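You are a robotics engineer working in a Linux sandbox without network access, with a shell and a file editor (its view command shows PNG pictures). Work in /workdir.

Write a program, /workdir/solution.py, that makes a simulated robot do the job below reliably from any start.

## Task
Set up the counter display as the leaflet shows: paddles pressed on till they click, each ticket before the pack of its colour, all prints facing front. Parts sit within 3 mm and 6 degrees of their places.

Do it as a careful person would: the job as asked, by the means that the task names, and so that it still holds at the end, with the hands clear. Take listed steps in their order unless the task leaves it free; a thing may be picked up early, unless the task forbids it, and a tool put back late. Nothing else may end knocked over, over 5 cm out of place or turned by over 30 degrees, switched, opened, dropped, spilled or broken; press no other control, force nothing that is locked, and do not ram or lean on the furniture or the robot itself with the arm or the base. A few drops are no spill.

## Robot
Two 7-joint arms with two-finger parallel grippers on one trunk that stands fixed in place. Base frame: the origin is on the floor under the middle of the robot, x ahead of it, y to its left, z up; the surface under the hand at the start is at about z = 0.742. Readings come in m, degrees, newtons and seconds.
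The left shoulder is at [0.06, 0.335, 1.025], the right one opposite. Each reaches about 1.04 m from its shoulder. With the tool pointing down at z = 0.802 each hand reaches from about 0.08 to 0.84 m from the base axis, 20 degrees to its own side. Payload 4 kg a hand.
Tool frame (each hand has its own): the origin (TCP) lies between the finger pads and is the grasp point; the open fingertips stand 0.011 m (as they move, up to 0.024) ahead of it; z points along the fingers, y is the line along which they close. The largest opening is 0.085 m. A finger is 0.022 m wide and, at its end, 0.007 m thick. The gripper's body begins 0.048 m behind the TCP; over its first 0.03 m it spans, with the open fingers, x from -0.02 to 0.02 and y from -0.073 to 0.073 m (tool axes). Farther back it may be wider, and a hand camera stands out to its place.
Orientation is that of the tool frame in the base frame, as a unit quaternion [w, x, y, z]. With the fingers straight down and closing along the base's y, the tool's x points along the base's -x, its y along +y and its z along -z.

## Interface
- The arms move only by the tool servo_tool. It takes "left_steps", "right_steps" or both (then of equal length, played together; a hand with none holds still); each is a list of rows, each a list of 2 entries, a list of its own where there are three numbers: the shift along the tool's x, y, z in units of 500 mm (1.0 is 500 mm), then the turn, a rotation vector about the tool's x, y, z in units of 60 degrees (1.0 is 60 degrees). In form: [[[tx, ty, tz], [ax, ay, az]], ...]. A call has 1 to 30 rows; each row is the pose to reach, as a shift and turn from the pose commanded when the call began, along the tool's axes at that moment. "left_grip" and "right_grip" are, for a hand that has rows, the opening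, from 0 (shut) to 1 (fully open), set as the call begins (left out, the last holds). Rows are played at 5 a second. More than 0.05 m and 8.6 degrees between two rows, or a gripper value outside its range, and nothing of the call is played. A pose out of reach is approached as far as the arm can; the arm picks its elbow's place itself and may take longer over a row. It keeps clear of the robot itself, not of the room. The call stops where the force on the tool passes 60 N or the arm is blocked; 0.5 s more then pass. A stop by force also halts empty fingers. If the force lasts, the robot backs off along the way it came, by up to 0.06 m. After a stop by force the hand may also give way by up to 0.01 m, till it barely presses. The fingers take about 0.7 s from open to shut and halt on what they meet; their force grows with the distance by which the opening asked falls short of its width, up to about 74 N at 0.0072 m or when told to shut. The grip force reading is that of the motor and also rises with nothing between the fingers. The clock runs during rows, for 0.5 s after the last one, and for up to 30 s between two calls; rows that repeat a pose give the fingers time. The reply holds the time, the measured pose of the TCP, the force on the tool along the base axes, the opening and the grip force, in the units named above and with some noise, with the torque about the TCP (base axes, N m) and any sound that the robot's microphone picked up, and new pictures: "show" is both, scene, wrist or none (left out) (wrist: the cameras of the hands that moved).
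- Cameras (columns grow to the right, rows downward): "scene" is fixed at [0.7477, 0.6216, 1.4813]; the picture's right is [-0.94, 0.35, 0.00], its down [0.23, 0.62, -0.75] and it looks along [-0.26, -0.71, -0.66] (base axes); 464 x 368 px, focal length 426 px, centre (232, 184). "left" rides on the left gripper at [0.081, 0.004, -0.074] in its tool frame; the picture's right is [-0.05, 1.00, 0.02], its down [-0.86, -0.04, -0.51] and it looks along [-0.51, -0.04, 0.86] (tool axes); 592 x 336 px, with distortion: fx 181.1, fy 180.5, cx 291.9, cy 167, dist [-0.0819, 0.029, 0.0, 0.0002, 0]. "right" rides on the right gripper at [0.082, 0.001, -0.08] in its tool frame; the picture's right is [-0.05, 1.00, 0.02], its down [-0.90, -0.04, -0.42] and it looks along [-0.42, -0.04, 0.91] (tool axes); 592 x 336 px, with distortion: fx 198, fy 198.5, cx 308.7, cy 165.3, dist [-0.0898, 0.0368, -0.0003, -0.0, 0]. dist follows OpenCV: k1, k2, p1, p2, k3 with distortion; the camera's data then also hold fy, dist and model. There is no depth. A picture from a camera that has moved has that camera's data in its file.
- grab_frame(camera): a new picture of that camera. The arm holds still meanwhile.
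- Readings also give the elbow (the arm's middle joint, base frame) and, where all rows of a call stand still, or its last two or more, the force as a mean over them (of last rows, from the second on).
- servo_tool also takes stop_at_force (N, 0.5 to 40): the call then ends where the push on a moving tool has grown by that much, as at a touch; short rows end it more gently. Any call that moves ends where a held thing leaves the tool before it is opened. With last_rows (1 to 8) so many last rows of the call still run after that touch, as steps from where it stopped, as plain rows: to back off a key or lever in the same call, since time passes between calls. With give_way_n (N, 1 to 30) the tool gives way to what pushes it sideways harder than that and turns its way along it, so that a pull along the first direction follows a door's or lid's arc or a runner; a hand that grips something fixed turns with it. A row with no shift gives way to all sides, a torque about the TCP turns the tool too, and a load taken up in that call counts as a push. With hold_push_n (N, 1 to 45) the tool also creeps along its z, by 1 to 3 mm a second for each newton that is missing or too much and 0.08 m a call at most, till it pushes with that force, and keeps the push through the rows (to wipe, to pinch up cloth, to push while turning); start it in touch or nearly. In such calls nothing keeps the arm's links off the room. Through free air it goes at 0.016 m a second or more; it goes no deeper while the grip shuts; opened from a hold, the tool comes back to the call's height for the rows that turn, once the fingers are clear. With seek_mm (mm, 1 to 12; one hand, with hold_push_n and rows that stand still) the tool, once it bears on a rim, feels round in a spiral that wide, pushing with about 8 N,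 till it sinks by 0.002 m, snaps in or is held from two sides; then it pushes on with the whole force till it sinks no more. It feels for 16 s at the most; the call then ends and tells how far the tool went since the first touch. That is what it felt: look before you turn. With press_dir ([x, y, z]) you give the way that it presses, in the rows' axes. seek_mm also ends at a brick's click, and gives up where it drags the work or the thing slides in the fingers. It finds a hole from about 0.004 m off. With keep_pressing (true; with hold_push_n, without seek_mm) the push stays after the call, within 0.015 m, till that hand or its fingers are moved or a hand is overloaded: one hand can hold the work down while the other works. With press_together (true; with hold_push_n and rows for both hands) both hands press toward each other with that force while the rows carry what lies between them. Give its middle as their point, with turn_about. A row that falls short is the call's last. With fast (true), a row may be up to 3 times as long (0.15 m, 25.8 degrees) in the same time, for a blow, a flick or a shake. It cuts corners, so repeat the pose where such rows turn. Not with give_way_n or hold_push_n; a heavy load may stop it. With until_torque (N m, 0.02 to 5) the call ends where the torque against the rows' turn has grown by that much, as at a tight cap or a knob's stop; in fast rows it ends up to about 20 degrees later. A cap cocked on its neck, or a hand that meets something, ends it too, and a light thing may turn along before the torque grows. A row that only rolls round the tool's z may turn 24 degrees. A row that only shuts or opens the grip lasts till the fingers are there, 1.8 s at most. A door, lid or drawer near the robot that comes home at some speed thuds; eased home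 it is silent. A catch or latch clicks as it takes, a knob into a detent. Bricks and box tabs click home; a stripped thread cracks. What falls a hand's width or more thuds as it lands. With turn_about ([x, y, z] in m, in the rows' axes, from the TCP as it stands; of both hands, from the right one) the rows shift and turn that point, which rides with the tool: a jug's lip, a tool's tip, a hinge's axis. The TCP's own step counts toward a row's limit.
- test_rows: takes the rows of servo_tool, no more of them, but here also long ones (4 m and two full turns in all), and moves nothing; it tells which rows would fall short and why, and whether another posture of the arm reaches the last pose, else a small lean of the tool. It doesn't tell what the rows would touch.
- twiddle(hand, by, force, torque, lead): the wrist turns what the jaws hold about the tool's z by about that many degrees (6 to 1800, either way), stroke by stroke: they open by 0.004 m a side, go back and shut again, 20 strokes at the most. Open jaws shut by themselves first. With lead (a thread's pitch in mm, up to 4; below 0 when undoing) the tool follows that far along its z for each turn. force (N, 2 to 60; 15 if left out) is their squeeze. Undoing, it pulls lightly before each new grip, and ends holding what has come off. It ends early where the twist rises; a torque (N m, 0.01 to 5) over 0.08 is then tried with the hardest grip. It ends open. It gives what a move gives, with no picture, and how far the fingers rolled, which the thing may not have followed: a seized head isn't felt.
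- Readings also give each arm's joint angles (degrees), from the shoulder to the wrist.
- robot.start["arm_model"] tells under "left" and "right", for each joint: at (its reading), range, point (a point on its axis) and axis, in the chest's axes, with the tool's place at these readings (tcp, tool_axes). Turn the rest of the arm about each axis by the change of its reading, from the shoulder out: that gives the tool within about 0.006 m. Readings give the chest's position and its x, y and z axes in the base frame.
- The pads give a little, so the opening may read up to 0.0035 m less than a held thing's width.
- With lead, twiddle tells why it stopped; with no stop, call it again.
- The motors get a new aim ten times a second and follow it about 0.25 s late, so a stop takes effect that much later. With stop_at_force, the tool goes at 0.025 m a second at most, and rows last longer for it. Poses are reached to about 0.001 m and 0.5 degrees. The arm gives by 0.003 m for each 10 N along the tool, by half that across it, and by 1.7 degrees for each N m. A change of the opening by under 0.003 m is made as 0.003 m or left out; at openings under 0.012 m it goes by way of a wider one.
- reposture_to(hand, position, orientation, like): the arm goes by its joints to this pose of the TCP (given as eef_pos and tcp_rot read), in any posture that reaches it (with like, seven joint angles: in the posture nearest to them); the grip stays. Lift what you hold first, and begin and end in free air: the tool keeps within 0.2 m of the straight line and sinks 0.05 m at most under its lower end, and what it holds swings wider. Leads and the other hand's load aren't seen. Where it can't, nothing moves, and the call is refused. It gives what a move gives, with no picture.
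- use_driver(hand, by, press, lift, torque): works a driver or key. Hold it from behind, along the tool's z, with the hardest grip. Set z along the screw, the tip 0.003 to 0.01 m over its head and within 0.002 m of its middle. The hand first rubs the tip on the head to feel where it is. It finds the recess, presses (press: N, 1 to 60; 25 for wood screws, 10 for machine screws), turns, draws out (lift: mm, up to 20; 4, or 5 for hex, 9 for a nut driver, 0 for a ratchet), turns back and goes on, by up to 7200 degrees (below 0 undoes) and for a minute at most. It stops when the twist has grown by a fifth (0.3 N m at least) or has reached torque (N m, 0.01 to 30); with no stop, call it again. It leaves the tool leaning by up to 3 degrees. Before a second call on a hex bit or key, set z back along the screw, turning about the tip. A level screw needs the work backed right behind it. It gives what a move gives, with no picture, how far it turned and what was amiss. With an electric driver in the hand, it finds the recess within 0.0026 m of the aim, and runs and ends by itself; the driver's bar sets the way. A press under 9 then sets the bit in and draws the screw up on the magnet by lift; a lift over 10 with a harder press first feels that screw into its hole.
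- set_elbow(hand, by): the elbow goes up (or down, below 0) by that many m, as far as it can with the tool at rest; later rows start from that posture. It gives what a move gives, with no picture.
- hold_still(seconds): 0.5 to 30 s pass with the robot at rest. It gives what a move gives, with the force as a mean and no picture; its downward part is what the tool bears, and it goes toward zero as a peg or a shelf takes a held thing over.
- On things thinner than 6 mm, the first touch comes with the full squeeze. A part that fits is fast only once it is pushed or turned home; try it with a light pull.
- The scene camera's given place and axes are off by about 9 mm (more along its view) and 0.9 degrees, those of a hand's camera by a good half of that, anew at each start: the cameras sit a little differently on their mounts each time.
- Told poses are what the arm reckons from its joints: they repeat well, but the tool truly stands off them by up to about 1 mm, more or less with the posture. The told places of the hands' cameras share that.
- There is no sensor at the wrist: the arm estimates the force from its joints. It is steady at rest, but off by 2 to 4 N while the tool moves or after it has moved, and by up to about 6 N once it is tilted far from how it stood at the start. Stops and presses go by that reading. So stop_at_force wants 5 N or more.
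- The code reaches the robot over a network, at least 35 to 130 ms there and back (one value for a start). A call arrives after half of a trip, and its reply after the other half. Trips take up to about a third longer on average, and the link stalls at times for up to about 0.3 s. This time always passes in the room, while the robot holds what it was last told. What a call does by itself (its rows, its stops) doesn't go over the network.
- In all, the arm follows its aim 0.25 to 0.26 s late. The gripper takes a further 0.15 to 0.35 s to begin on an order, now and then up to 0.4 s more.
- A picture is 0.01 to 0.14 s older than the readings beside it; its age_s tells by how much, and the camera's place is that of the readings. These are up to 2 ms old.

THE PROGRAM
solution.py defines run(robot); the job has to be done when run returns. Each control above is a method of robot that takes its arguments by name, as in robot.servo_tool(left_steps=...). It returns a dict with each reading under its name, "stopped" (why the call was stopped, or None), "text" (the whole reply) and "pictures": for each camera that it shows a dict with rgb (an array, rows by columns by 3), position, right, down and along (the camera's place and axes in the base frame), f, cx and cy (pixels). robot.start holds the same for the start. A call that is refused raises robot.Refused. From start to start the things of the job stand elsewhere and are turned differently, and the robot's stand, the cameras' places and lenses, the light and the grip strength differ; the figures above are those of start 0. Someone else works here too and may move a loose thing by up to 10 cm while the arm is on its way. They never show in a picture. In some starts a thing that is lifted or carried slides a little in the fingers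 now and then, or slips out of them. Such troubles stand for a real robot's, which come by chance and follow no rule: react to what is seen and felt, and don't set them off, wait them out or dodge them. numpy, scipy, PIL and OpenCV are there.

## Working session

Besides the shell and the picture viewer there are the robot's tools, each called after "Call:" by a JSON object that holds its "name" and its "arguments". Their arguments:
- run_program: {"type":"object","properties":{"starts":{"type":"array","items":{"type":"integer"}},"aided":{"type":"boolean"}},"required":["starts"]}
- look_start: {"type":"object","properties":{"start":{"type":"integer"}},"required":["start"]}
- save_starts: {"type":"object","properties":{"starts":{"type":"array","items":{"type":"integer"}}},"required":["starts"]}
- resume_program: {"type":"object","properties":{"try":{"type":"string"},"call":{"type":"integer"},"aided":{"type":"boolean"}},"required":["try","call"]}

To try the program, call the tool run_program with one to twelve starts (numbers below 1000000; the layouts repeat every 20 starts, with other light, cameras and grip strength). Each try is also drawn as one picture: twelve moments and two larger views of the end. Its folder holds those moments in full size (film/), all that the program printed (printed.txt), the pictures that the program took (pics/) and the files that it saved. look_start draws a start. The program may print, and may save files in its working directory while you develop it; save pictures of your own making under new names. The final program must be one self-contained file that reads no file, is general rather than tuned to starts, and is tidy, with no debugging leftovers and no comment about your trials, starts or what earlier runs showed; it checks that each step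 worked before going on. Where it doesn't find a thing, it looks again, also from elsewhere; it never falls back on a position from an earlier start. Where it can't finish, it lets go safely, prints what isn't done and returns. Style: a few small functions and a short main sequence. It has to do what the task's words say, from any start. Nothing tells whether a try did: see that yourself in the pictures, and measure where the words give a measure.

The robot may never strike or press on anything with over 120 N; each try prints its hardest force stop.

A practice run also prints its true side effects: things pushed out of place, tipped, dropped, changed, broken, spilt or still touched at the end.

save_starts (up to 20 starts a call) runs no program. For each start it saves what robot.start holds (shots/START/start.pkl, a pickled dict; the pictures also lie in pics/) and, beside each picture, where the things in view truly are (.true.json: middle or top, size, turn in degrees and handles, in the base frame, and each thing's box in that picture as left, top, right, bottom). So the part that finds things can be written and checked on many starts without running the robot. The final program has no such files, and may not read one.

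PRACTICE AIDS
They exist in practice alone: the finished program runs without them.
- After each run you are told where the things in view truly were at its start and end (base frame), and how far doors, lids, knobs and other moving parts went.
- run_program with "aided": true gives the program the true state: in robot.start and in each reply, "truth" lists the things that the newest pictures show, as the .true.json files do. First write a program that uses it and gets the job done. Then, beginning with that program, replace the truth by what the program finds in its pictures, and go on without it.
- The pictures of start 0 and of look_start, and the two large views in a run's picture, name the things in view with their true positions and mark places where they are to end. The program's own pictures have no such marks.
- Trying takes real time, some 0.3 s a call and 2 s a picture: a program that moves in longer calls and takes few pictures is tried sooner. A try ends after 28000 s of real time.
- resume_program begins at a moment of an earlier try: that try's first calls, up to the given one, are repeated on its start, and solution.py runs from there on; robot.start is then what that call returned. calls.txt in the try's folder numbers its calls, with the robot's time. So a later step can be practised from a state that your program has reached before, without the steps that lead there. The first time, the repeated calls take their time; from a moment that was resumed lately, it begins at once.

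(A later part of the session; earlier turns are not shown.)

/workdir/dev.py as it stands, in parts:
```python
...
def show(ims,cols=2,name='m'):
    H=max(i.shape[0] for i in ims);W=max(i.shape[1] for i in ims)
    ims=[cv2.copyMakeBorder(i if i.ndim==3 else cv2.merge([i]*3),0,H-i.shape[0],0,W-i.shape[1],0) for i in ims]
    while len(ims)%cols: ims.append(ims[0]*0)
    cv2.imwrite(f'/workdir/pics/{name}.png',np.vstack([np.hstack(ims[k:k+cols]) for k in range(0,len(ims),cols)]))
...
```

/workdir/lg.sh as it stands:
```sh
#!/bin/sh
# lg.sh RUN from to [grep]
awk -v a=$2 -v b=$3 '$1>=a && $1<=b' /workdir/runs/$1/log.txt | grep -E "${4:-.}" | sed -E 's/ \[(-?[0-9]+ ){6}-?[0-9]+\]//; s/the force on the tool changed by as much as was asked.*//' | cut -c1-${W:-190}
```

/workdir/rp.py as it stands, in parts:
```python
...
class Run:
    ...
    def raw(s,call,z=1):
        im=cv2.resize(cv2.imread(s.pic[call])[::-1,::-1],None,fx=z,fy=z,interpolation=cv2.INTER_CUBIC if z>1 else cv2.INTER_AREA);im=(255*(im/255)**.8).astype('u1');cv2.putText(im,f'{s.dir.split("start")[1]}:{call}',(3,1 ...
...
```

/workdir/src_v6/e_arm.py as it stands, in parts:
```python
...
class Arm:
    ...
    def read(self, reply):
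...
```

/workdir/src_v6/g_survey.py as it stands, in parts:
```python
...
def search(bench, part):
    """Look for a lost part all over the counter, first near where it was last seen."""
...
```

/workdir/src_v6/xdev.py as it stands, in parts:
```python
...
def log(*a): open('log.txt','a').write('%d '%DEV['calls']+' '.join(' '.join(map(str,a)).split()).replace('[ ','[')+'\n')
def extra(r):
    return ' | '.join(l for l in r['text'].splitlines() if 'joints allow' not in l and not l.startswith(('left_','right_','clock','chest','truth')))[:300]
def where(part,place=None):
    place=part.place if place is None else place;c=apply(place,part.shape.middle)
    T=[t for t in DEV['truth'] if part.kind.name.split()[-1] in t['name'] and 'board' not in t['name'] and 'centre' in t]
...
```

View /workdir/runs/017_start114/film.png

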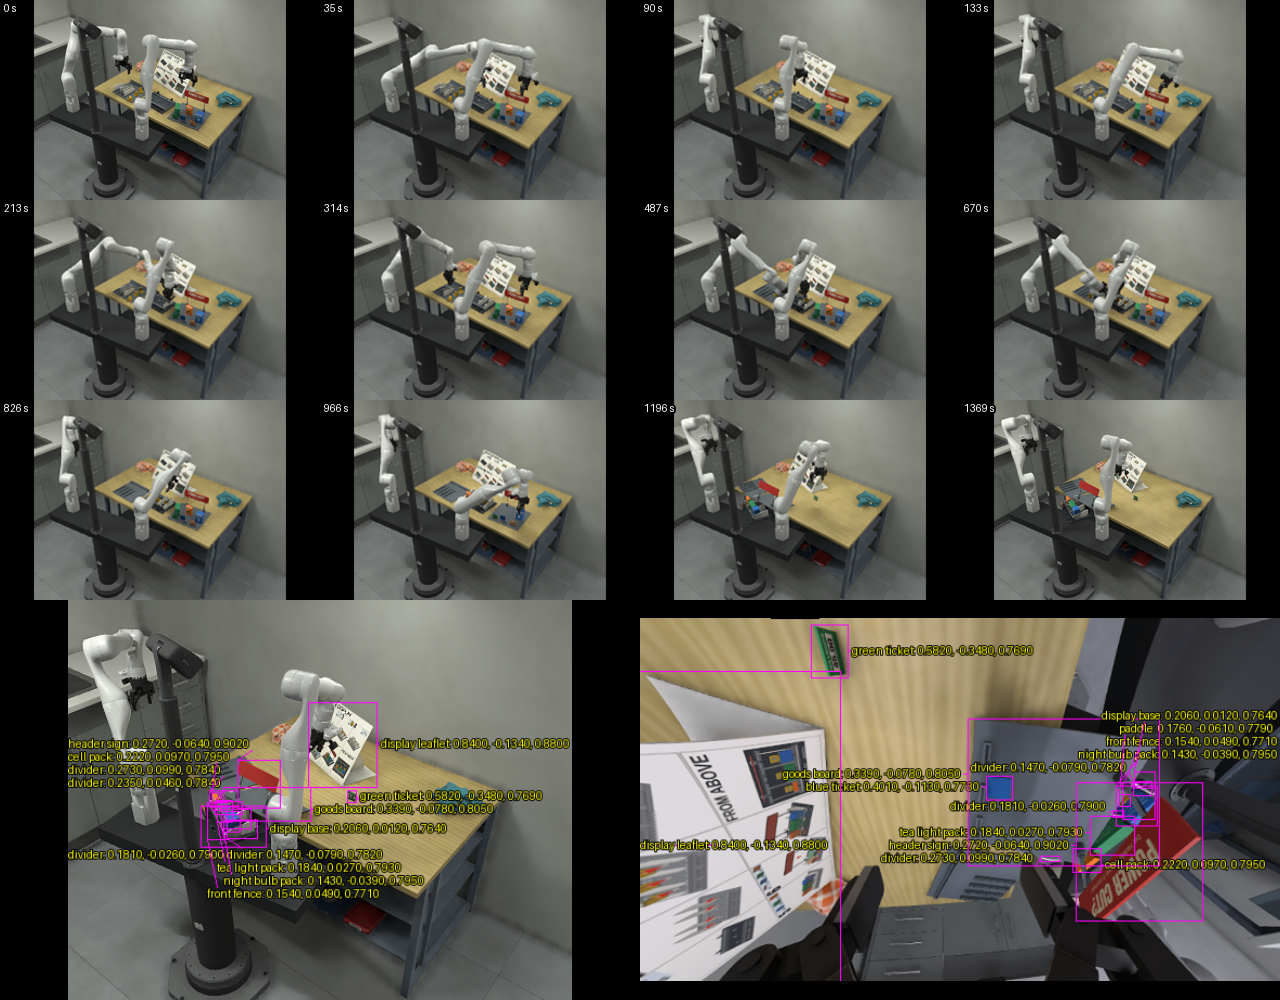

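```bash
cd /workdir && W=330 ./lg.sh 017_start114 584 608 | grep -v -E "register|base 0" | cut -c1-300; grep -E "green ticket" runs/017_start114/log.txt | head -3; python rp.py 1.1 2 017_start114 558 587
```

```text
584 l 2 t 1063.7 [430.1 639. 1019.7] e [0.1 -1. -0.3] 0.2 F [0.7 -1.4 2.6] gap 85.0 0.0
585 r 2 t 1064.8 [402.2 -143.2 887.8] e [-0.1 -0.7 0. ] 0.0 F [-0.8 1.6 -1.2] gap 12.0 0.1
586 r 2 t 1065.8 [403.1 -142.7 887.5] e [0.8 -0.2 -0.3] 0.0 F [-1. 1.4 -1.2] gap 12.0 0.0
587 r 1 t 1067.1 [403.1 -142.5 887.4] e [0. 0.2 -0.1] 0.3 F [-0.7 1.3 -0.8] gap 22.8 0.1
588 r 20 t 1071.8 [344.4 -448.7 889.9] e [-0.8 -0.3 0.6] 0.4 F [-0.9 2.3 -0.4] gap 22.8 0.1
589 r 2 t 1072.8 [339.3 -479.4 889.1] e [-0.1 -0.4 -0.4] 0.3 F [1.1 2.7 -2.5] gap 22.8 0.0
590 r 3 t 1074.1 [340.1 -478.2 864.1] e [0.7 0.8 0.3] 0.1 F [0. 1.5 0.4] gap 22.8 0.1
591 pregrasp 0.75 [-0.5 -0.1 -0. ] [-0. -0. 1.6] at [340.5 -459.3 776. ] 88
592 r 2 t 1075.3 [340. -475.4 848.8] e [-0.1 0.2 -0.5] 0.2 F [1.3 1.8 0.2] gap 22.8 0.0
593 r 9 t 1078.0 [340.2 -465.4 811.2] e [-0.2 -0.1 0.6] 0.3 F [-0.1 1.4 0.8] gap 22.8 0.0
594 r 1 t 1079.5 [340.1 -465.3 811.4] e [-0.1 0.1 0.2] 0.3 F [-0.5 2. 1.2] gap 2.8 37.6
595 r 5 t 1081.2 [340.4 -466.5 840.9] e [0.3 -1.2 -0.5] 0.5 F [0.4 -0.6 -6.5] gap 3.2 37.2
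596 r 5 t 1082.9 [339.9 -466. 914.1] e [-0.5 0.5 0.9] 0.6 F [-1.2 0. -6.8] gap 3.2 37.2
597 r 20 t 1087.6 [387.9 -237. 916.7] e [6.4 -2.1 3.7] 4.8 F [8.7 -3.8 -1.4] gap 14.5 42.7
598 r 2 t 1088.8 [385.4 -208.8 913.1] e [-0.2 2.9 0.1] 2.8 F [11.9 2.3 -4.2] gap 16.3 42.7
599 r 4 t 1090.3 [385.6 -212.8 863.8] e [0. -1.1 4.3] 1.6 F [16.8 1.2 6.4] gap 16.8 42.9
600 r 2 t 1091.3 [384.7 -214.4 860.3] e [-0.9 -2.7 0.8] 0.9 F [16. -1.7 9.7] gap 16.8 42.8
600 watch 4.77 [-22.4 -219.4 211.2]
601 l 20 t 1096.5 [343. 191.5 974.2] e [0.4 -0.3 -1.1] 0.2 F [-0.3 2.1 0.6] gap 85.0 0.0
602 l 16 t 1100.5 [265.8 -143.1 948.5] e [-6.9 22.9 8.8] 5.3 F [-19.3 31.3 18.2] gap 85.0 1.7
603 l 4 t 1102.0 [270.6 -161.4 1005.2] e [4.8 -18.3 -11.1] 5.2 F [-2.8 2.5 -2. ] gap 85.0 0.1
603 REPOSTURE left [51.3 31.5 -41.3 83.2 41.5 70.7 94.2] [54.7 29.9 -36.6 82. 38.7 70.8 96.1]
605 l 4 t 1104.6 [280.1 -168.3 953. ] e [7.4 -2.3 13.3] 1.1 F [7. -2.2 21. ] gap 85.0 3.5
606 l 2 t 1105.6 [271.9 -170. 952.8] e [-0.8 -4. 13.1] 1.2 F [9.1 -11.5 39.9] gap 85.0 3.6
607 l 2 t 1106.7 [274.6 -171.2 952. ] e [1.9 -5.2 12.3] 2.9 F [1.7 0.6 2.1] gap 85.0 1.8 stops so far: 1, the hardest at 62 N | stopped in row 2 (left hand): the force on the tool passed its limit at 62 N (the readings are from after the stop); the commanded pose is now the measured one
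607 TROUBLE the left hand was held up
608 l 20 t 1109.4 [329.1 -35.8 982.8] e [-31.8 -315.3 -7. ] 89.9 F [3.9 -0.6 2.9] gap 84.9 0.2 stops so far: 2, the hardest at 62 N | stopped in row 10 (left hand): the arm was blocked (hand on something outside); the commanded pose is now the measured one
84 standing green ticket 0.71 at [340.4 -458.9 776. ] 87
84 found green ticket 0.71 sure True at [340.4 -458.9 776. ] 87
581 ==== PLAN green ticket 5.7 | r ('y', (0, 0, 35), -15, 0) [-5.9 0. 55.8] [23.1 9.1]Traceback (most recent call last):
  File "/workdir/rp.py", line 32, in <module>
    else: ims.append(R.raw(int(a),z))
                     ~~~~~^^^^^^^^^^
  File "/workdir/rp.py", line 26, in raw
    im=cv2.resize(cv2.imread(s.pic[call])[::-1,::-1],None,fx=z,fy=z,interpolation=cv2.INTER_CUBIC if z>1 else cv2.INTER_AREA);im=(255*(im/255)**.8).astype('u1');cv2.putText(im,f'{s.dir.split("start")[1]}:{call}',(3,14),0,.5,(0,255,255),1);return im
                             ~~~~~^^^^^^
KeyError: 587
```

View /workdir/pics/m.png

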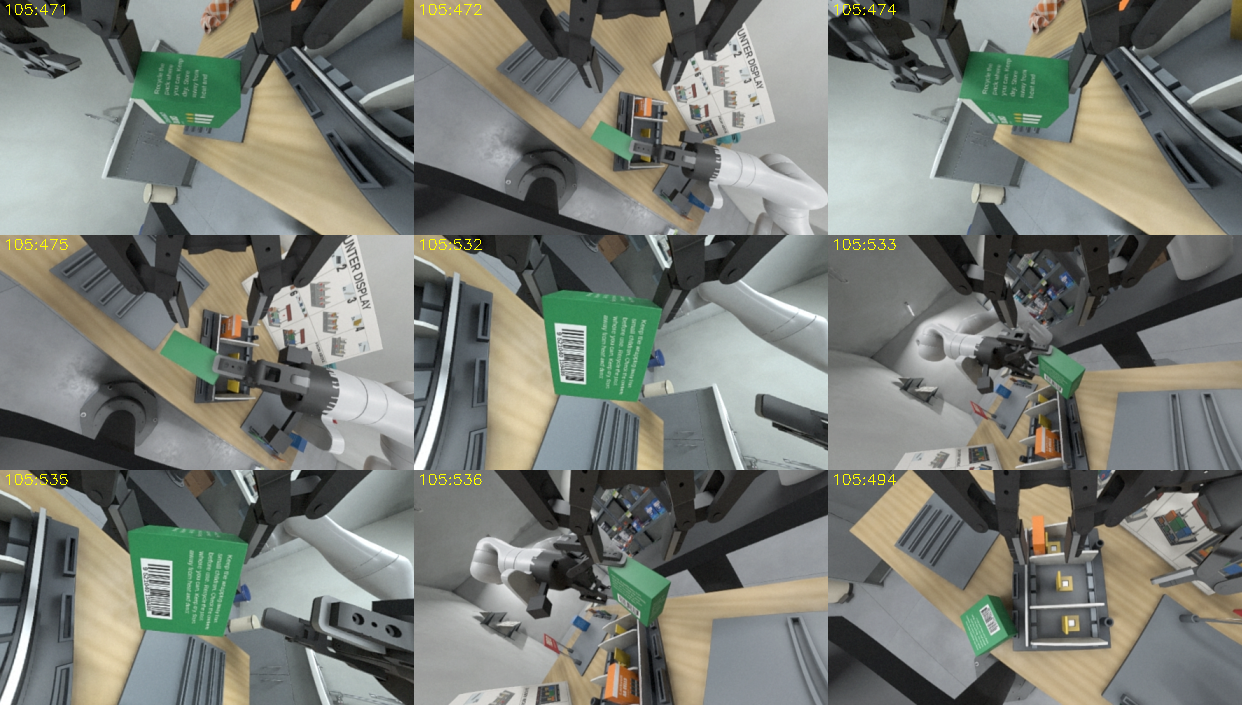

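```bash
cd /workdir && cat > /tmp/f.py <<'E'
import re,glob,numpy as np
rows=[]
for f in sorted(glob.glob('/workdir/runs/01[4567]_*/log.txt')):
    L=open(f).read().splitlines();name=''
    for i,l in enumerate(L):
        m=re.search(r'PLAN (.*?) -?\d',l)
        if m:name=m[1]
        if 'pregrasp' in l:
            F=[re.search(r'F \[(.*?)\]',x) for x in L[i+1:i+6]]
            if len(F)==5 and all(F):
                F=np.array([x[1].split() for x in F],float);rows.append((F[3,2],F[3,2]-F[2,2],F[4,2],np.hypot(*(F[2]-F[1])[:2]),name,f.split('/')[3],l.split()[0]))
A=np.array([r[:4] for r in rows]);print(len(A),np.percentile(A,[0,1,5,25,50,75,95,100],axis=0).round(1))
for r in sorted(rows)[:10]:print(np.round(r[:4],1),*r[4:])
print()
for r in sorted(rows,key=lambda r:r[1])[:8]:print(np.round(r[:4],1),*r[4:])
E
python /tmp/f.py; cat > /tmp/v.py <<'E'
import sys; sys.path.insert(0,'/workdir')
from rp import *
R=Run('017_start114')
show([R.raw(c,3)[150:750,500:1250] for c in (558,591)],2)
E
python /tmp/v.py
```

```text
512 [[ -6.5 -13.2  -6.8   0. ]
 [ -4.3  -6.   -3.6   0. ]
 [ -2.6  -3.8  -2.6   0. ]
 [ -1.6  -2.2  -1.5   0.1]
 [ -0.9  -1.4  -0.6   0.2]
 [ -0.1  -0.7   0.1   0.5]
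 [  1.1   0.4   1.3   1.5]
 [  2.4   2.8   3.2   8.5]]
[-6.5 -7.7 -6.8  0.7] green ticket 017_start114 591
[-6.2 -4.3 -2.4  0.2] orange pack 016_start104 393
[-4.9 -4.4 -1.8  1.4] green pack 016_start111 438
[-4.9 -4.  -3.6  0.1] blue pack 016_start104 454
[-4.8 -3.7 -3.8  1.2] blue ticket 016_start104 559
[-4.3 -6.2 -0.4  0.1] green pack 017_start112 409
[-3.9 -2.4 -4.4  0.1] orange ticket 016_start104 486
[-3.7 -3.5 -3.3  0.1] fence 016_start108 397
[-3.7 -0.9 -3.4  0.5] sign 017_start130 643
[-3.4 -1.6 -1.5  2.3] sign 015_start3 894

[  0.4 -13.2   0.3   8.5] orange ticket 016_start109 499
[ 1.1 -9.5  1.1  3.8] divider 015_start4 123
[-6.5 -7.7 -6.8  0.7] green ticket 017_start114 591
[ 0.4 -6.6  0.8  2.7] paddle 017_start118 386
[-4.3 -6.2 -0.4  0.1] green pack 017_start112 409
[-2.  -6.1 -1.6  2.3] paddle 015_start9 254
[-1.3 -5.4  0.5  0.2] green pack 016_start105 581
[-1.  -5.   0.6  0.5] green pack 016_start107 505
```

View /workdir/pics/m.png

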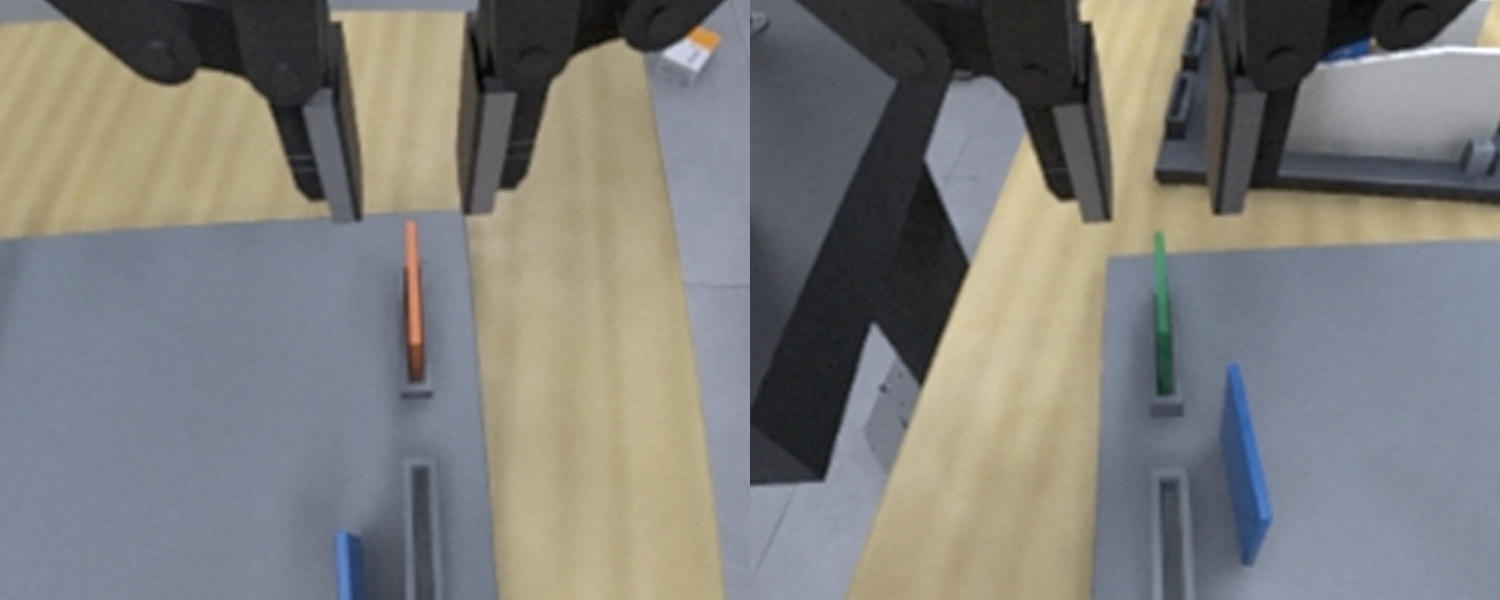

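```bash
cd /workdir && W=230 ./lg.sh 017_start113 505 563 | grep -v -E "register|base 0|confirm" | sed -E 's/ gap [0-9.]+ [0-9.]+//; s/ e \[[^]]*\] [0-9.]+//' | tail -42 | head -34; echo; W=230 ./lg.sh 017_start129 78 150 | grep -v -E "register|base 0|^[0-9]+ [lr] .* gap (85|8[0-9])|prints|found (sign|.* pack|.* ticket|paddle|fence)|standing (sign|.* pack|.* ticket|paddle|fence)" | sed -E 's/ e \[[^]]*\] [0-9.]+//' | awk '$1<85 || $1>106' | head -50
```

```text
527 off 1.6
528 r 2 t 931.4 [523.3 -32.5 830.4] F [1.2 -1.9 -0.9]
529 r 9 t 933.9 [523.5 -31.6 815. ] F [0.7 -1.1 1.9] stopped in row 9 (right hand): 
531 held 0.41 like 1.00 slid [-8.4 0. ] 87.2 at [517.2 -6.3 814.2] -85 199
531 DOWN [-25.2 0.5 35.2] [66.7 0.7 76.7]
532 r 4 t 944.4 [523.3 -32.7 836.2] F [0.8 -0.5 -2. ]
534 held 0.46 like 1.00 slid [1.5 7.6] 1.5 at [517.6 -5.9 828.1] -99 19
534 off 78.1
535 l 20 t 950.2 [401.6 357.2 965.1] F [-1.1 0.6 -0.3]
536 l 15 t 953.8 [431.1 638.4 1021.3] F [-1.5 0.2 0.9]
537 l 2 t 954.8 [429.6 639.8 1020.2] F [-1.2 -0.7 2. ]
537 TROUBLE the right hand has no free way
538 r 2 t 955.8 [523.6 -32.1 852.6] F [0.7 -0.8 -0.8]
539 r 3 t 957.0 [498.8 -147. 851.4] F [1.6 1.5 0.4]
540 r 3 t 958.2 [501.2 -147.1 816. ] F [0.5 -0.5 1.1]
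541 r 11 t 959.9 [501.3 -146.7 803.9] F [-0.1 -1. 1.6] stopped in row 6 (right hand): 
542 r 1 t 961.3 [501.3 -146.7 803.9] F [0.3 -0.9 1.1]
543 r 6 t 963.1 [501.7 -149.2 859.6] F [1.2 -0.8 -0.9]
544 r 8 t 965.4 [502.2 -148.9 987.9] F [1.3 -1.3 -1. ]
545 r 2 t 966.4 [501.2 -149.2 987.6] F [1.3 -1.5 -0.7]
546 r 1 t 968.2 [501.3 -149.2 987.4] F [1.3 -1.4 -0.6]
547 r 10 t 970.8 [408.4 -133.5 977.2] F [1.8 -1. 0.2]
548 r 2 t 971.8 [409.3 -132.9 975.1] F [1.3 -0.8 0.7]
550 r 9 t 974.3 [482.6 -54.9 976.5] F [0.1 -1.3 0.5]
551 r 2 t 975.3 [482.7 -55.2 975.5] F [0.5 -1.4 1.1]
553 r 9 t 977.9 [548.6 -112. 987.2] F [0.1 1.1 0.3]
554 r 2 t 978.9 [547.5 -111.6 988.8] F [0.9 0.2 -0.1]
556 r 9 t 981.4 [575.2 -205.4 976.9] F [-0.2 1. 0.7]
557 r 2 t 982.4 [574. -204.9 975.1] F [0.2 -0.3 1.2]
559 r 9 t 985.0 [471.1 -234.5 977. ] F [1.4 0.1 -0.5]
560 r 2 t 986.0 [471.8 -235.3 974.8] F [1. -0.1 0.5]
561 standing green ticket 0.42 at [501.2 -147. 768. ] 103
561 lying green ticket 0.56 at [557.8 -11.9 805.6] 103
561 prints [0. -65.3]

81 calibrated 0.793633692373273 [-5.8 7.2 1.3 0. 0. 8.1 -6.2 -1.5 14.4 -9.5 3.5 -6.2 -5.9 5. -1. -0.3 -5.3 -8.9 -37.8] slack 0.373395529168375
107 held 0.85 like 0.85 slid [-0. -1.] 0.8 at [477.8 -169.9 801.2] -8 19
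107 off 1.6
108 l 2 t 224.1 [478. -169.2 819. ] F [0.3 0.7 0.7] gap 3.6 38.2
109 l 10 t 226.9 [477.6 -169.5 803.5] F [0.6 -0.5 2.6] gap 3.6 38.2 stopped in row 10 (left hand): 
111 held 0.92 like 0.93 slid [1.7 -0.7] -1.4 at [477.2 -169.9 786. ] -8 19
111 DOWN [-1.1 0. 4. ] [1.5 0.1 5.3]
112 l 1 t 229.6 [477.5 -169.5 803.4] F [0.7 0. 2.2] gap 12.7 0.0
113 l 6 t 231.4 [476.2 -169.9 858.5] F [0.9 -0.2 -0.5] gap 12.7 0.3
115 VERIFY 0.84 0.96 [-0.7 0.5 2.2] [0.4 0.2 0.2] at [478.2 -170.1 781.8] -8
115 ==== PLAN divider 3.7 | l ('y', (-48, 0, 20), 0, 0) [-44.3 0. 47.8] [12.7 23.7]
118 l 3 t 242.1 [476.5 -169.8 886. ] F [-0.3 0.1 -0.8] gap 12.7 0.1
119 l 20 t 246.7 [503.5 238.9 885.6] F [0.9 -2.5 1.1] gap 12.7 0.0
120 l 3 t 247.9 [504.6 238.5 855.2] F [0.9 -0.2 1.6] gap 12.7 0.1
121 pregrasp 0.94 [0.3 0.6 0. ] [0.4 -0. 0. ] at [467.5 263.8 778.7] 146
122 l 2 t 249.2 [503.7 239.3 840.6] F [1.5 -0.8 1.8] gap 12.7 0.1
123 l 9 t 251.6 [504.9 239. 800.4] F [-0.3 -1.4 1.7] gap 12.7 0.0
124 l 1 t 253.0 [505.2 238.7 800.9] F [0.4 -1.8 1.2] gap 3.6 38.4
125 l 5 t 254.6 [505.1 238.5 831. ] F [0.5 -1.7 -0.8] gap 3.6 37.9
126 l 4 t 256.0 [505. 239.1 879.5] F [0. -0.3 0.2] gap 0.0 34.9 stopped in row 4 (left hand): the held thing left the tool; the commanded pose is now the measured one
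127 SLIP divider gap 0.0
127 TROUBLE the divider is not in the hand
128 l 7 t 260.1 [505.4 239.6 985.6] F [0.1 -0.6 0. ] gap 0.0 34.6
129 l 2 t 261.2 [504.5 238. 985.1] F [0.2 -0.3 0.3] gap 0.0 34.5
145 confirm divider False 0.21 at [492.9 278.2 778.7] 154
145 confirm divider False 0.93 at [506.9 289.2 778.9] 152
145 confirm paddle False 0.85 at [515.9 162. 775.8] 121
145 confirm paddle False 0.81 at [458.3 202.7 775.8] -135
145 confirm paddle False 0.78 at [395.4 198.8 775.8] 156
145 confirm fence False 0.95 at [607.9 195.8 769.2] 63
145 standing divider 0.88 at [494.7 281.7 778.4] 152
145 lying divider 0.89 at [494.1 280.2 778.4] 153
145 found divider 0.88 sure True at [494.7 281.7 778.4] 152
145 standing divider 0.37 at [604.7 201.5 770.9] -123
145 lying divider 0.86 at [480.9 269.9 775.1] 157
145 found divider 0.86 sure True at [480.9 269.9 775.1] 157
145 TROUBLE there is no way to grasp the divider
145 TROUBLE there is no way to grasp the divider
145 TROUBLE there is no way to grasp the divider
145 TROUBLE there is no way to grasp the divider
145 TROUBLE there is no way to grasp the divider
```

```bash
cd /workdir && W=250 ./lg.sh 017_start127 200 814 'PLAN paddle|TROUBLE|SLIP|found paddle|lying|standing|pregrasp|left the tool|REPOST' | sed -E 's/ e \[[^]]*\] [0-9.]+//; s/stopped in.*left the tool.*/LEFT/' | head -70
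```

```text
210 pregrasp 0.92 [-0. 0.2 -0. ] [-0.1 0. 0.1] at [637.6 238.9 776.6] -159
233 ==== PLAN paddle 0.5 | l ('y', (0, 14, 6), 90, 180) [13.8 12.9 5.5] [49.6] | r ('y', (0, 0, 36), 0, 180) [-0. 0. 47.7] [23.7]
241 pregrasp 0.84 [-0.5 -0.3 0. ] [0.1 0. -0. ] at [597. 183.8 764.1] -46
248 l 11 t 476.3 [562.1 30.6 875.7] F [-1.2 1.2 0.4] gap 24.8 0.1 LEFT
249 SLIP paddle gap 24.8 thud, thud
249 TROUBLE the paddle is not in the hand
268 standing paddle 0.14 at [611.4 151.1 758.3] -104
268 lying paddle 0.31 at [674.6 222.8 772.5] 141
284 standing paddle 0.15 at [611.3 150.9 757.4] 78
284 lying paddle 0.39 at [637. 145.3 771. ] -5
300 standing paddle 0.02 at [658.9 154.2 759.2] -100
300 lying paddle 0.00 0
318 standing paddle 0.00 False
318 lying paddle 0.57 at [647. 144.8 772.7] -7
318 found paddle 0.57 sure True at [647. 144.8 772.7] -7
318 ==== PLAN paddle -2.1 | l ('y', (0, 14, 6), 90, 0) [28.8 12.9 5.5] [49.6] | r ('y', (0, 0, 36), 0, 0) [-0. 0. 47.7] [23.7]
324 pregrasp 0.16 [1. -0.3 -0.1] [0. -0. 0.] at [647.1 145.1 773.7] -7
324 TROUBLE the paddle is not where it was
343 standing paddle 0.00 False
343 lying paddle 0.00 0
359 standing paddle 0.00 False
359 lying paddle 0.00 0
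375 standing paddle 0.00 False
375 lying paddle 0.00 0
391 standing paddle 0.00 False
391 lying paddle 0.31 at [649.9 158.7 772.9] -4
407 standing paddle 0.19 at [639.3 158.7 757.6] -38
407 lying paddle 0.00 0
423 standing paddle 0.00 False
423 lying paddle 0.36 at [650. 156.3 766.3] 174
441 standing paddle 0.00 False
441 lying paddle 0.58 at [647.7 149. 776.6] -96
441 found paddle 0.58 sure True at [647.7 149. 776.6] -96
441 ==== PLAN paddle 15.4 | r ('y', (0, 0, 36), 30, 180) [7.2 0. 45.7] [23.7] | l ('x', (0, 14, 6), 90, 180) [0. 21.9 5.5] [] | r ('y', (0, 0, 36), 0, 180) [-0. 0. 47.7] [23.7]
446 pregrasp 0.88 [-0.9 1. 0. ] [0.1 -0. -0.7] at [688.2 221.4 773.9] -166
453 r 8 t 871.9 [562.2 -69.7 889.8] F [1.3 0. 0.6] gap 0.0 29.7 heard: thud | LEFT
454 SLIP paddle gap 0.0 thud
454 TROUBLE the paddle is not in the hand
474 standing paddle 0.15 at [649.1 146. 755.4] -17
474 lying paddle 0.47 at [651.4 168.3 760.6] -37
490 standing paddle 0.23 at [650.2 146.1 765. ] -11
490 lying paddle 0.37 at [645.6 172.5 756.6] 8
506 standing paddle 0.00 False
506 lying paddle 0.46 at [648.3 129.2 782.4] 20
524 standing paddle 0.00 False
524 lying paddle 0.34 at [637. 144.7 775.7] -6
524 standing paddle 0.00 False
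524 lying paddle 0.34 at [637. 144.7 775.7] -6
542 standing paddle 0.00 False
542 lying paddle 0.54 at [651.3 158.4 769.3] -177
542 found paddle 0.54 sure True at [651.3 158.4 769.3] -177
542 standing paddle 0.00 False
542 lying paddle 0.42 at [647.9 158.2 786.6] 109
542 found paddle 0.42 sure True at [647.9 158.2 786.6] 109
542 ==== PLAN paddle -11.4 | l ('y', (0, 14, 6), -105, 180) [-21.5 12.9 -0.2] [49.6] | r ('y', (0, 0, 36), 0, 180) [-0. 0. 47.7] [23.7]
548 pregrasp 0.26 [0.5 0.7 0. ] [0.1 0. -0.5] at [648. 158.9 786. ] 110
553 TROUBLE the fingers did not get hold of the paddle
572 standing paddle 0.00 False
572 lying paddle 0.19 at [647.4 142.3 778.1] -5
572 standing paddle 0.00 False
572 lying paddle 0.19 at [647.4 142.3 778.1] -5
588 standing paddle 0.00 False
588 lying paddle 0.29 at [648.8 154.6 772. ] 77
588 standing paddle 0.00 False
588 lying paddle 0.29 at [648.8 154.6 772. ] 77
604 standing paddle 0.00 False
604 lying paddle 0.37 at [636.2 146. 771.2] -7
604 standing paddle 0.00 False
604 lying paddle 0.37 at [636.2 146. 771.2] -7
620 standing paddle 0.00 False
```

```bash
cd /workdir && grep -E "green ticket|held" runs/017_start113/log.txt | tail -22 | head -16 | cut -c1-150; python rp.py 0.72 3 017_start113 526 527 530 531 549 552 555 558 561
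```

```text
429 held 0.80 like 1.00 slid [0.7 -0.4] 0.2 at [582.2 -16. 875.7] -77 19
432 held 0.74 like 1.00 slid [-0. 0.4] -0.0 at [581.4 -16.8 848.1] -77 19
436 held 0.75 like 1.00 slid [0.1 -0.4] 0.2 at [581.6 -16.9 795.3] -77 19
461 held 0.89 like 1.00 slid [0.4 -0.5] 0.2 at [601.5 -88.7 879.8] -77 19
464 held 0.85 like 1.00 slid [-0. 0.6] -0.1 at [603.4 -89.5 851.5] -76 19
468 held 0.81 like 1.00 slid [0. -0.2] 0.1 at [602.6 -89.6 798.3] -77 19
491 held 0.77 like 1.00 slid [-0.2 0.3] -1.3 at [505.4 42.9 825.1] -77 19
494 held 0.75 like 1.00 slid [-0.9 -1.5] 1.9 at [504.6 41.5 796.5] -77 19
498 held 0.73 like 1.00 slid [0.5 1.3] -0.1 at [505.6 43. 779.4] -77 19
502 ==== PLAN green ticket 3.3 | r ('y', (0, 0, 35), 0, 0) [-0. 0. 55.9] [23. 12.]
524 held 0.57 like 1.00 slid [0.5 -0.1] -0.4 at [523.5 -31.2 825.1] -77 19
527 held 0.65 like 1.00 slid [0.2 -0.9] -0.6 at [521.5 -30.7 795.8] -77 19
531 held 0.41 like 1.00 slid [-8.4 0. ] 87.2 at [517.2 -6.3 814.2] -85 199
534 held 0.46 like 1.00 slid [1.5 7.6] 1.5 at [517.6 -5.9 828.1] -99 19
561 standing green ticket 0.42 at [501.2 -147. 768. ] 103
561 lying green ticket 0.56 at [557.8 -11.9 805.6] 103
```

View /workdir/pics/m.png

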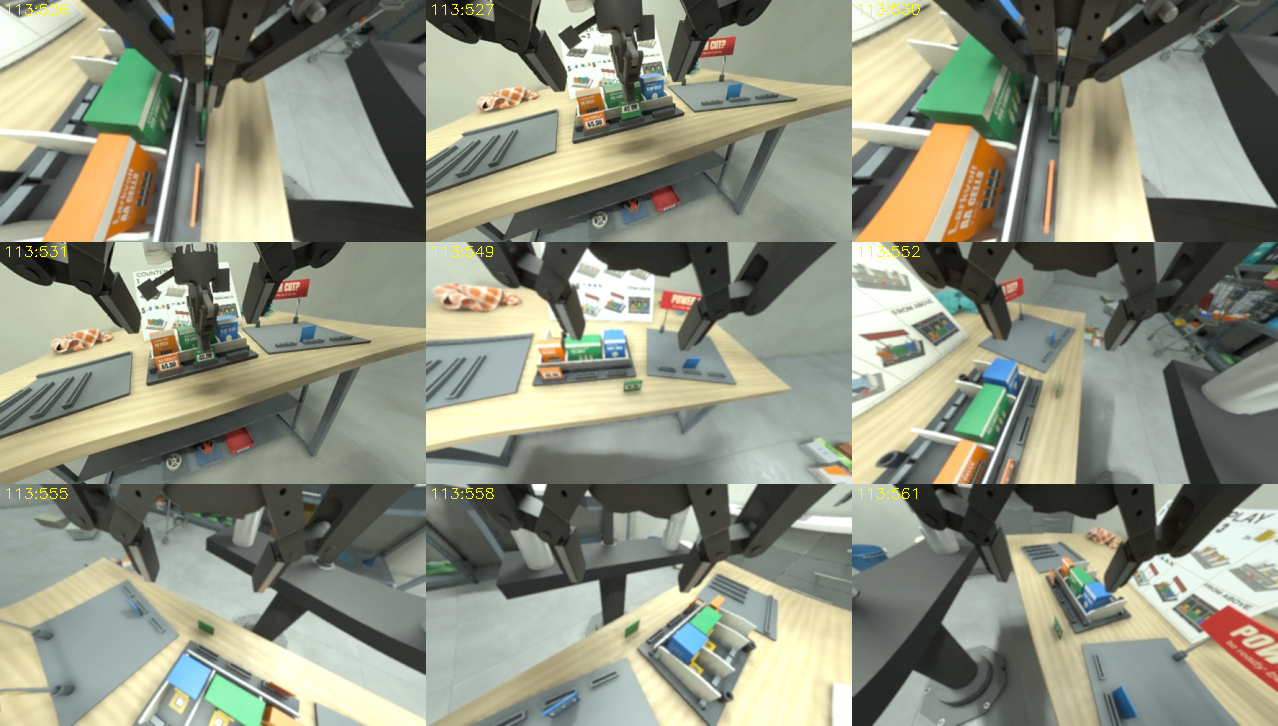

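```bash
cd /workdir && cat > sl.py <<'E'
"""drops and slides by grip: python sl.py RUN..."""
import re,glob,sys,collections
n=collections.Counter()
for f in sorted(f for r in sys.argv[1:] for f in glob.glob(f'/workdir/runs/{r}_*/log.txt')):
    for l in open(f):
        m=re.search(r'PLAN (.*?) -?\d\S* (.*)',l)
        if m: name,g=m[1],re.sub(r'\] \[[^]]*\]',']',m[2]);n[name.split()[-1]]+=1;force=0
        m=re.search(r'gap (\S+) (\d\S+)',l)
        if m and float(m[1])<80: force=max(force,float(m[2])) if 'force' in dir() else 0
        m=re.search(r'held \S+ like \S+ slid \[(\S+) +(\S+) ?\] (\S+)',l)
        if 'not in the hand' in l: print(f.split('/')[3][-3:],l.split()[0],'DROP ',name,force,g[:110])
        elif m and max(abs(float(m[1])),abs(float(m[2])))>6: print(f.split('/')[3][-3:],l.split()[0],'slide',m[1],m[2],name,force,g[:110])
print(n)
E
python sl.py 016 017; python rp.py 0.72 3 017_start127 256 259 262
```

```text
101 617 slide 1.2 -10.9 sign 40.0 | r ('y', (0, 0, 142), 0, 0) [-0. 0. 140.9]
101 620 slide -0.6 9.9 sign 40.0 | r ('y', (0, 0, 142), 0, 0) [-0. 0. 140.9]
102 189 DROP  divider 48.1 | l ('y', (0, 0, 39), 0, 180) [-0. 0. 47.]
104 258 slide 3.2 13.5 paddle 80.8 | l ('y', (0, 14, 6), 90, 0) [8.6 13.7 5.9] | r ('y', (0, 0, 36), -15, 0) [-5.9 0. 57.4]
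104 261 slide -3.1 -13.8 paddle 80.8 | l ('y', (0, 14, 6), 90, 0) [8.6 13.7 5.9] | r ('y', (0, 0, 36), -15, 0) [-5.9 0. 57.4]
104 607 slide 3.9 -17.3 sign 80.7 | l ('y', (-45, 0, 142), -60, 180) [-69.5 0. 153.7]
104 610 slide -3. 17.1 sign 80.7 | l ('y', (-45, 0, 142), -60, 180) [-69.5 0. 153.7]
105 419 DROP  green pack 1.4 | r ('y', (0, 0, 64), 0, 0) [-0. 0. 82.3]
105 495 DROP  green pack 2.9 | r ('z', (29.0, 0, 39.0), 165, 0) [30.2 9.8 37.1] | l ('y', (0, 0, 64), -15, 180) [-6.3 0. 84.5]
105 533 slide 0.2 17.7 green pack 2.8 | r ('z', (29.0, 0, 39.0), 165, 180) [28.9 5. 37.1] | l ('y', (0, 0, 64), -15, 0) [-6.3 0. 84.5]
107 189 slide 0.2 15.7 divider 60.7 | l ('y', (0, 0, 39), 0, 0) [-0. 0. 45.4]
107 579 DROP  orange ticket 59.4 | r ('y', (0, 0, 35), 0, 180) [-0. 0. 58.2]
108 169 slide 3.1 9.6 divider 90.4 | l ('y', (-22, 0, 35), 0, 0) [-21.9 0. 44.2]
108 172 slide -3.6 15.3 divider 90.4 | l ('y', (-22, 0, 35), 0, 0) [-21.9 0. 44.2]
108 238 DROP  paddle 89.8 | r ('y', (0, 0, 36), 0, 0) [-0. 0. 50.2]
109 458 DROP  orange ticket 24.9 | r ('y', (0, 0, 35), 0, 0) [-0. 0. 55.2]
109 572 DROP  orange ticket 24.5 | l ('y', (0, 0, 35), 0, 180) [-0. 0. 55.2]
109 670 DROP  blue ticket 25.0 | r ('y', (0, 0, 35), -15, 0) [-6.7 0. 57.3]
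112 515 DROP  green ticket 58.2 | r ('y', (0, 0, 35), 0, 0) [-0. 0. 52.7]
113 531 slide -8.4 0. green ticket 60.7 | r ('y', (0, 0, 35), 0, 0) [-0. 0. 55.9]
113 534 slide 1.5 7.6 green ticket 60.7 | r ('y', (0, 0, 35), 0, 0) [-0. 0. 55.9]
114 261 slide 3.7 12.7 paddle 39.1 | l ('y', (0, 14, 6), 105, 180) [13.2 13.5 2.2] | r ('y', (0, 0, 36), -15, 0) [-5.9 0. 56.8]
114 264 slide -3.3 -13. paddle 39.1 | l ('y', (0, 14, 6), 105, 180) [13.2 13.5 2.2] | r ('y', (0, 0, 36), -15, 0) [-5.9 0. 56.8]
114 271 slide 3.5 13.1 paddle 39.1 | l ('y', (0, 14, 6), 105, 180) [13.2 13.5 2.2] | r ('y', (0, 0, 36), -15, 0) [-5.9 0. 56.8]
114 274 slide -3.5 -13. paddle 39.1 | l ('y', (0, 14, 6), 105, 180) [13.2 13.5 2.2] | r ('y', (0, 0, 36), -15, 0) [-5.9 0. 56.8]
114 281 slide 3.3 12.1 paddle 39.1 | l ('y', (0, 14, 6), 105, 180) [13.2 13.5 2.2] | r ('y', (0, 0, 36), -15, 0) [-5.9 0. 56.8]
114 284 slide -3.5 -11.9 paddle 39.1 | l ('y', (0, 14, 6), 105, 180) [13.2 13.5 2.2] | r ('y', (0, 0, 36), -15, 0) [-5.9 0. 56.8]
114 292 slide 2.7 11.1 paddle 39.1 | l ('y', (0, 14, 6), 105, 180) [13.2 13.5 2.2] | r ('y', (0, 0, 36), -15, 0) [-5.9 0. 56.8]
114 295 slide -2.6 -11.4 paddle 39.1 | l ('y', (0, 14, 6), 105, 180) [13.2 13.5 2.2] | r ('y', (0, 0, 36), -15, 0) [-5.9 0. 56.8]
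115 279 DROP  paddle 67.3 | r ('y', (0, 0, 36), 0, 0) [-0. 0. 49.1]
117 491 DROP  orange ticket 28.2 | r ('y', (0, 0, 35), 0, 180) [-0. 0. 56.3]
118 330 DROP  paddle 65.8 | r ('y', (0, 0, 36), 0, 180) [-0. 0. 49.5]
118 362 DROP  paddle 65.5 | l ('y', (0, 0, 36), 0, 0) [-0. 0. 49.5]
118 691 slide 1.2 -7.3 sign 65.7 | r ('y', (0, 0, 142), 0, 0) [-0. 0. 147.8]
118 694 slide -0.7 11.1 sign 65.7 | r ('y', (0, 0, 142), 0, 0) [-0. 0. 147.8]
119 578 slide 0.2 -10.9 sign 71.8 | r ('y', (0, 0, 142), 0, 0) [-0. 0. 140.9]
119 581 slide -0.3 10.3 sign 71.8 | r ('y', (0, 0, 142), 0, 0) [-0. 0. 140.9]
127 249 DROP  paddle 17.9 | l ('y', (0, 14, 6), 90, 180) [13.8 12.9 5.5] | r ('y', (0, 0, 36), 0, 180) [-0. 0. 47.7]
127 454 DROP  paddle 32.8 | r ('y', (0, 0, 36), 30, 180) [7.2 0. 45.7] | l ('x', (0, 14, 6), 90, 180) [0. 21.9 5.5] | r ('y', (0, 0, 36)
129 127 DROP  divider 38.4 | l ('y', (-48, 0, 20), 0, 0) [-44.3 0. 47.8]
130 152 slide 1.1 10. divider 37.7 | r ('y', (48, 0, 44), 15, 180) [47. 0. 50.] | l ('y', (-22, 0, 35), -30, 0) [-25.1 0. 40.7]
Counter({'divider': 95, 'paddle': 79, 'ticket': 71, 'pack': 69, 'fence': 23, 'sign': 20})
```

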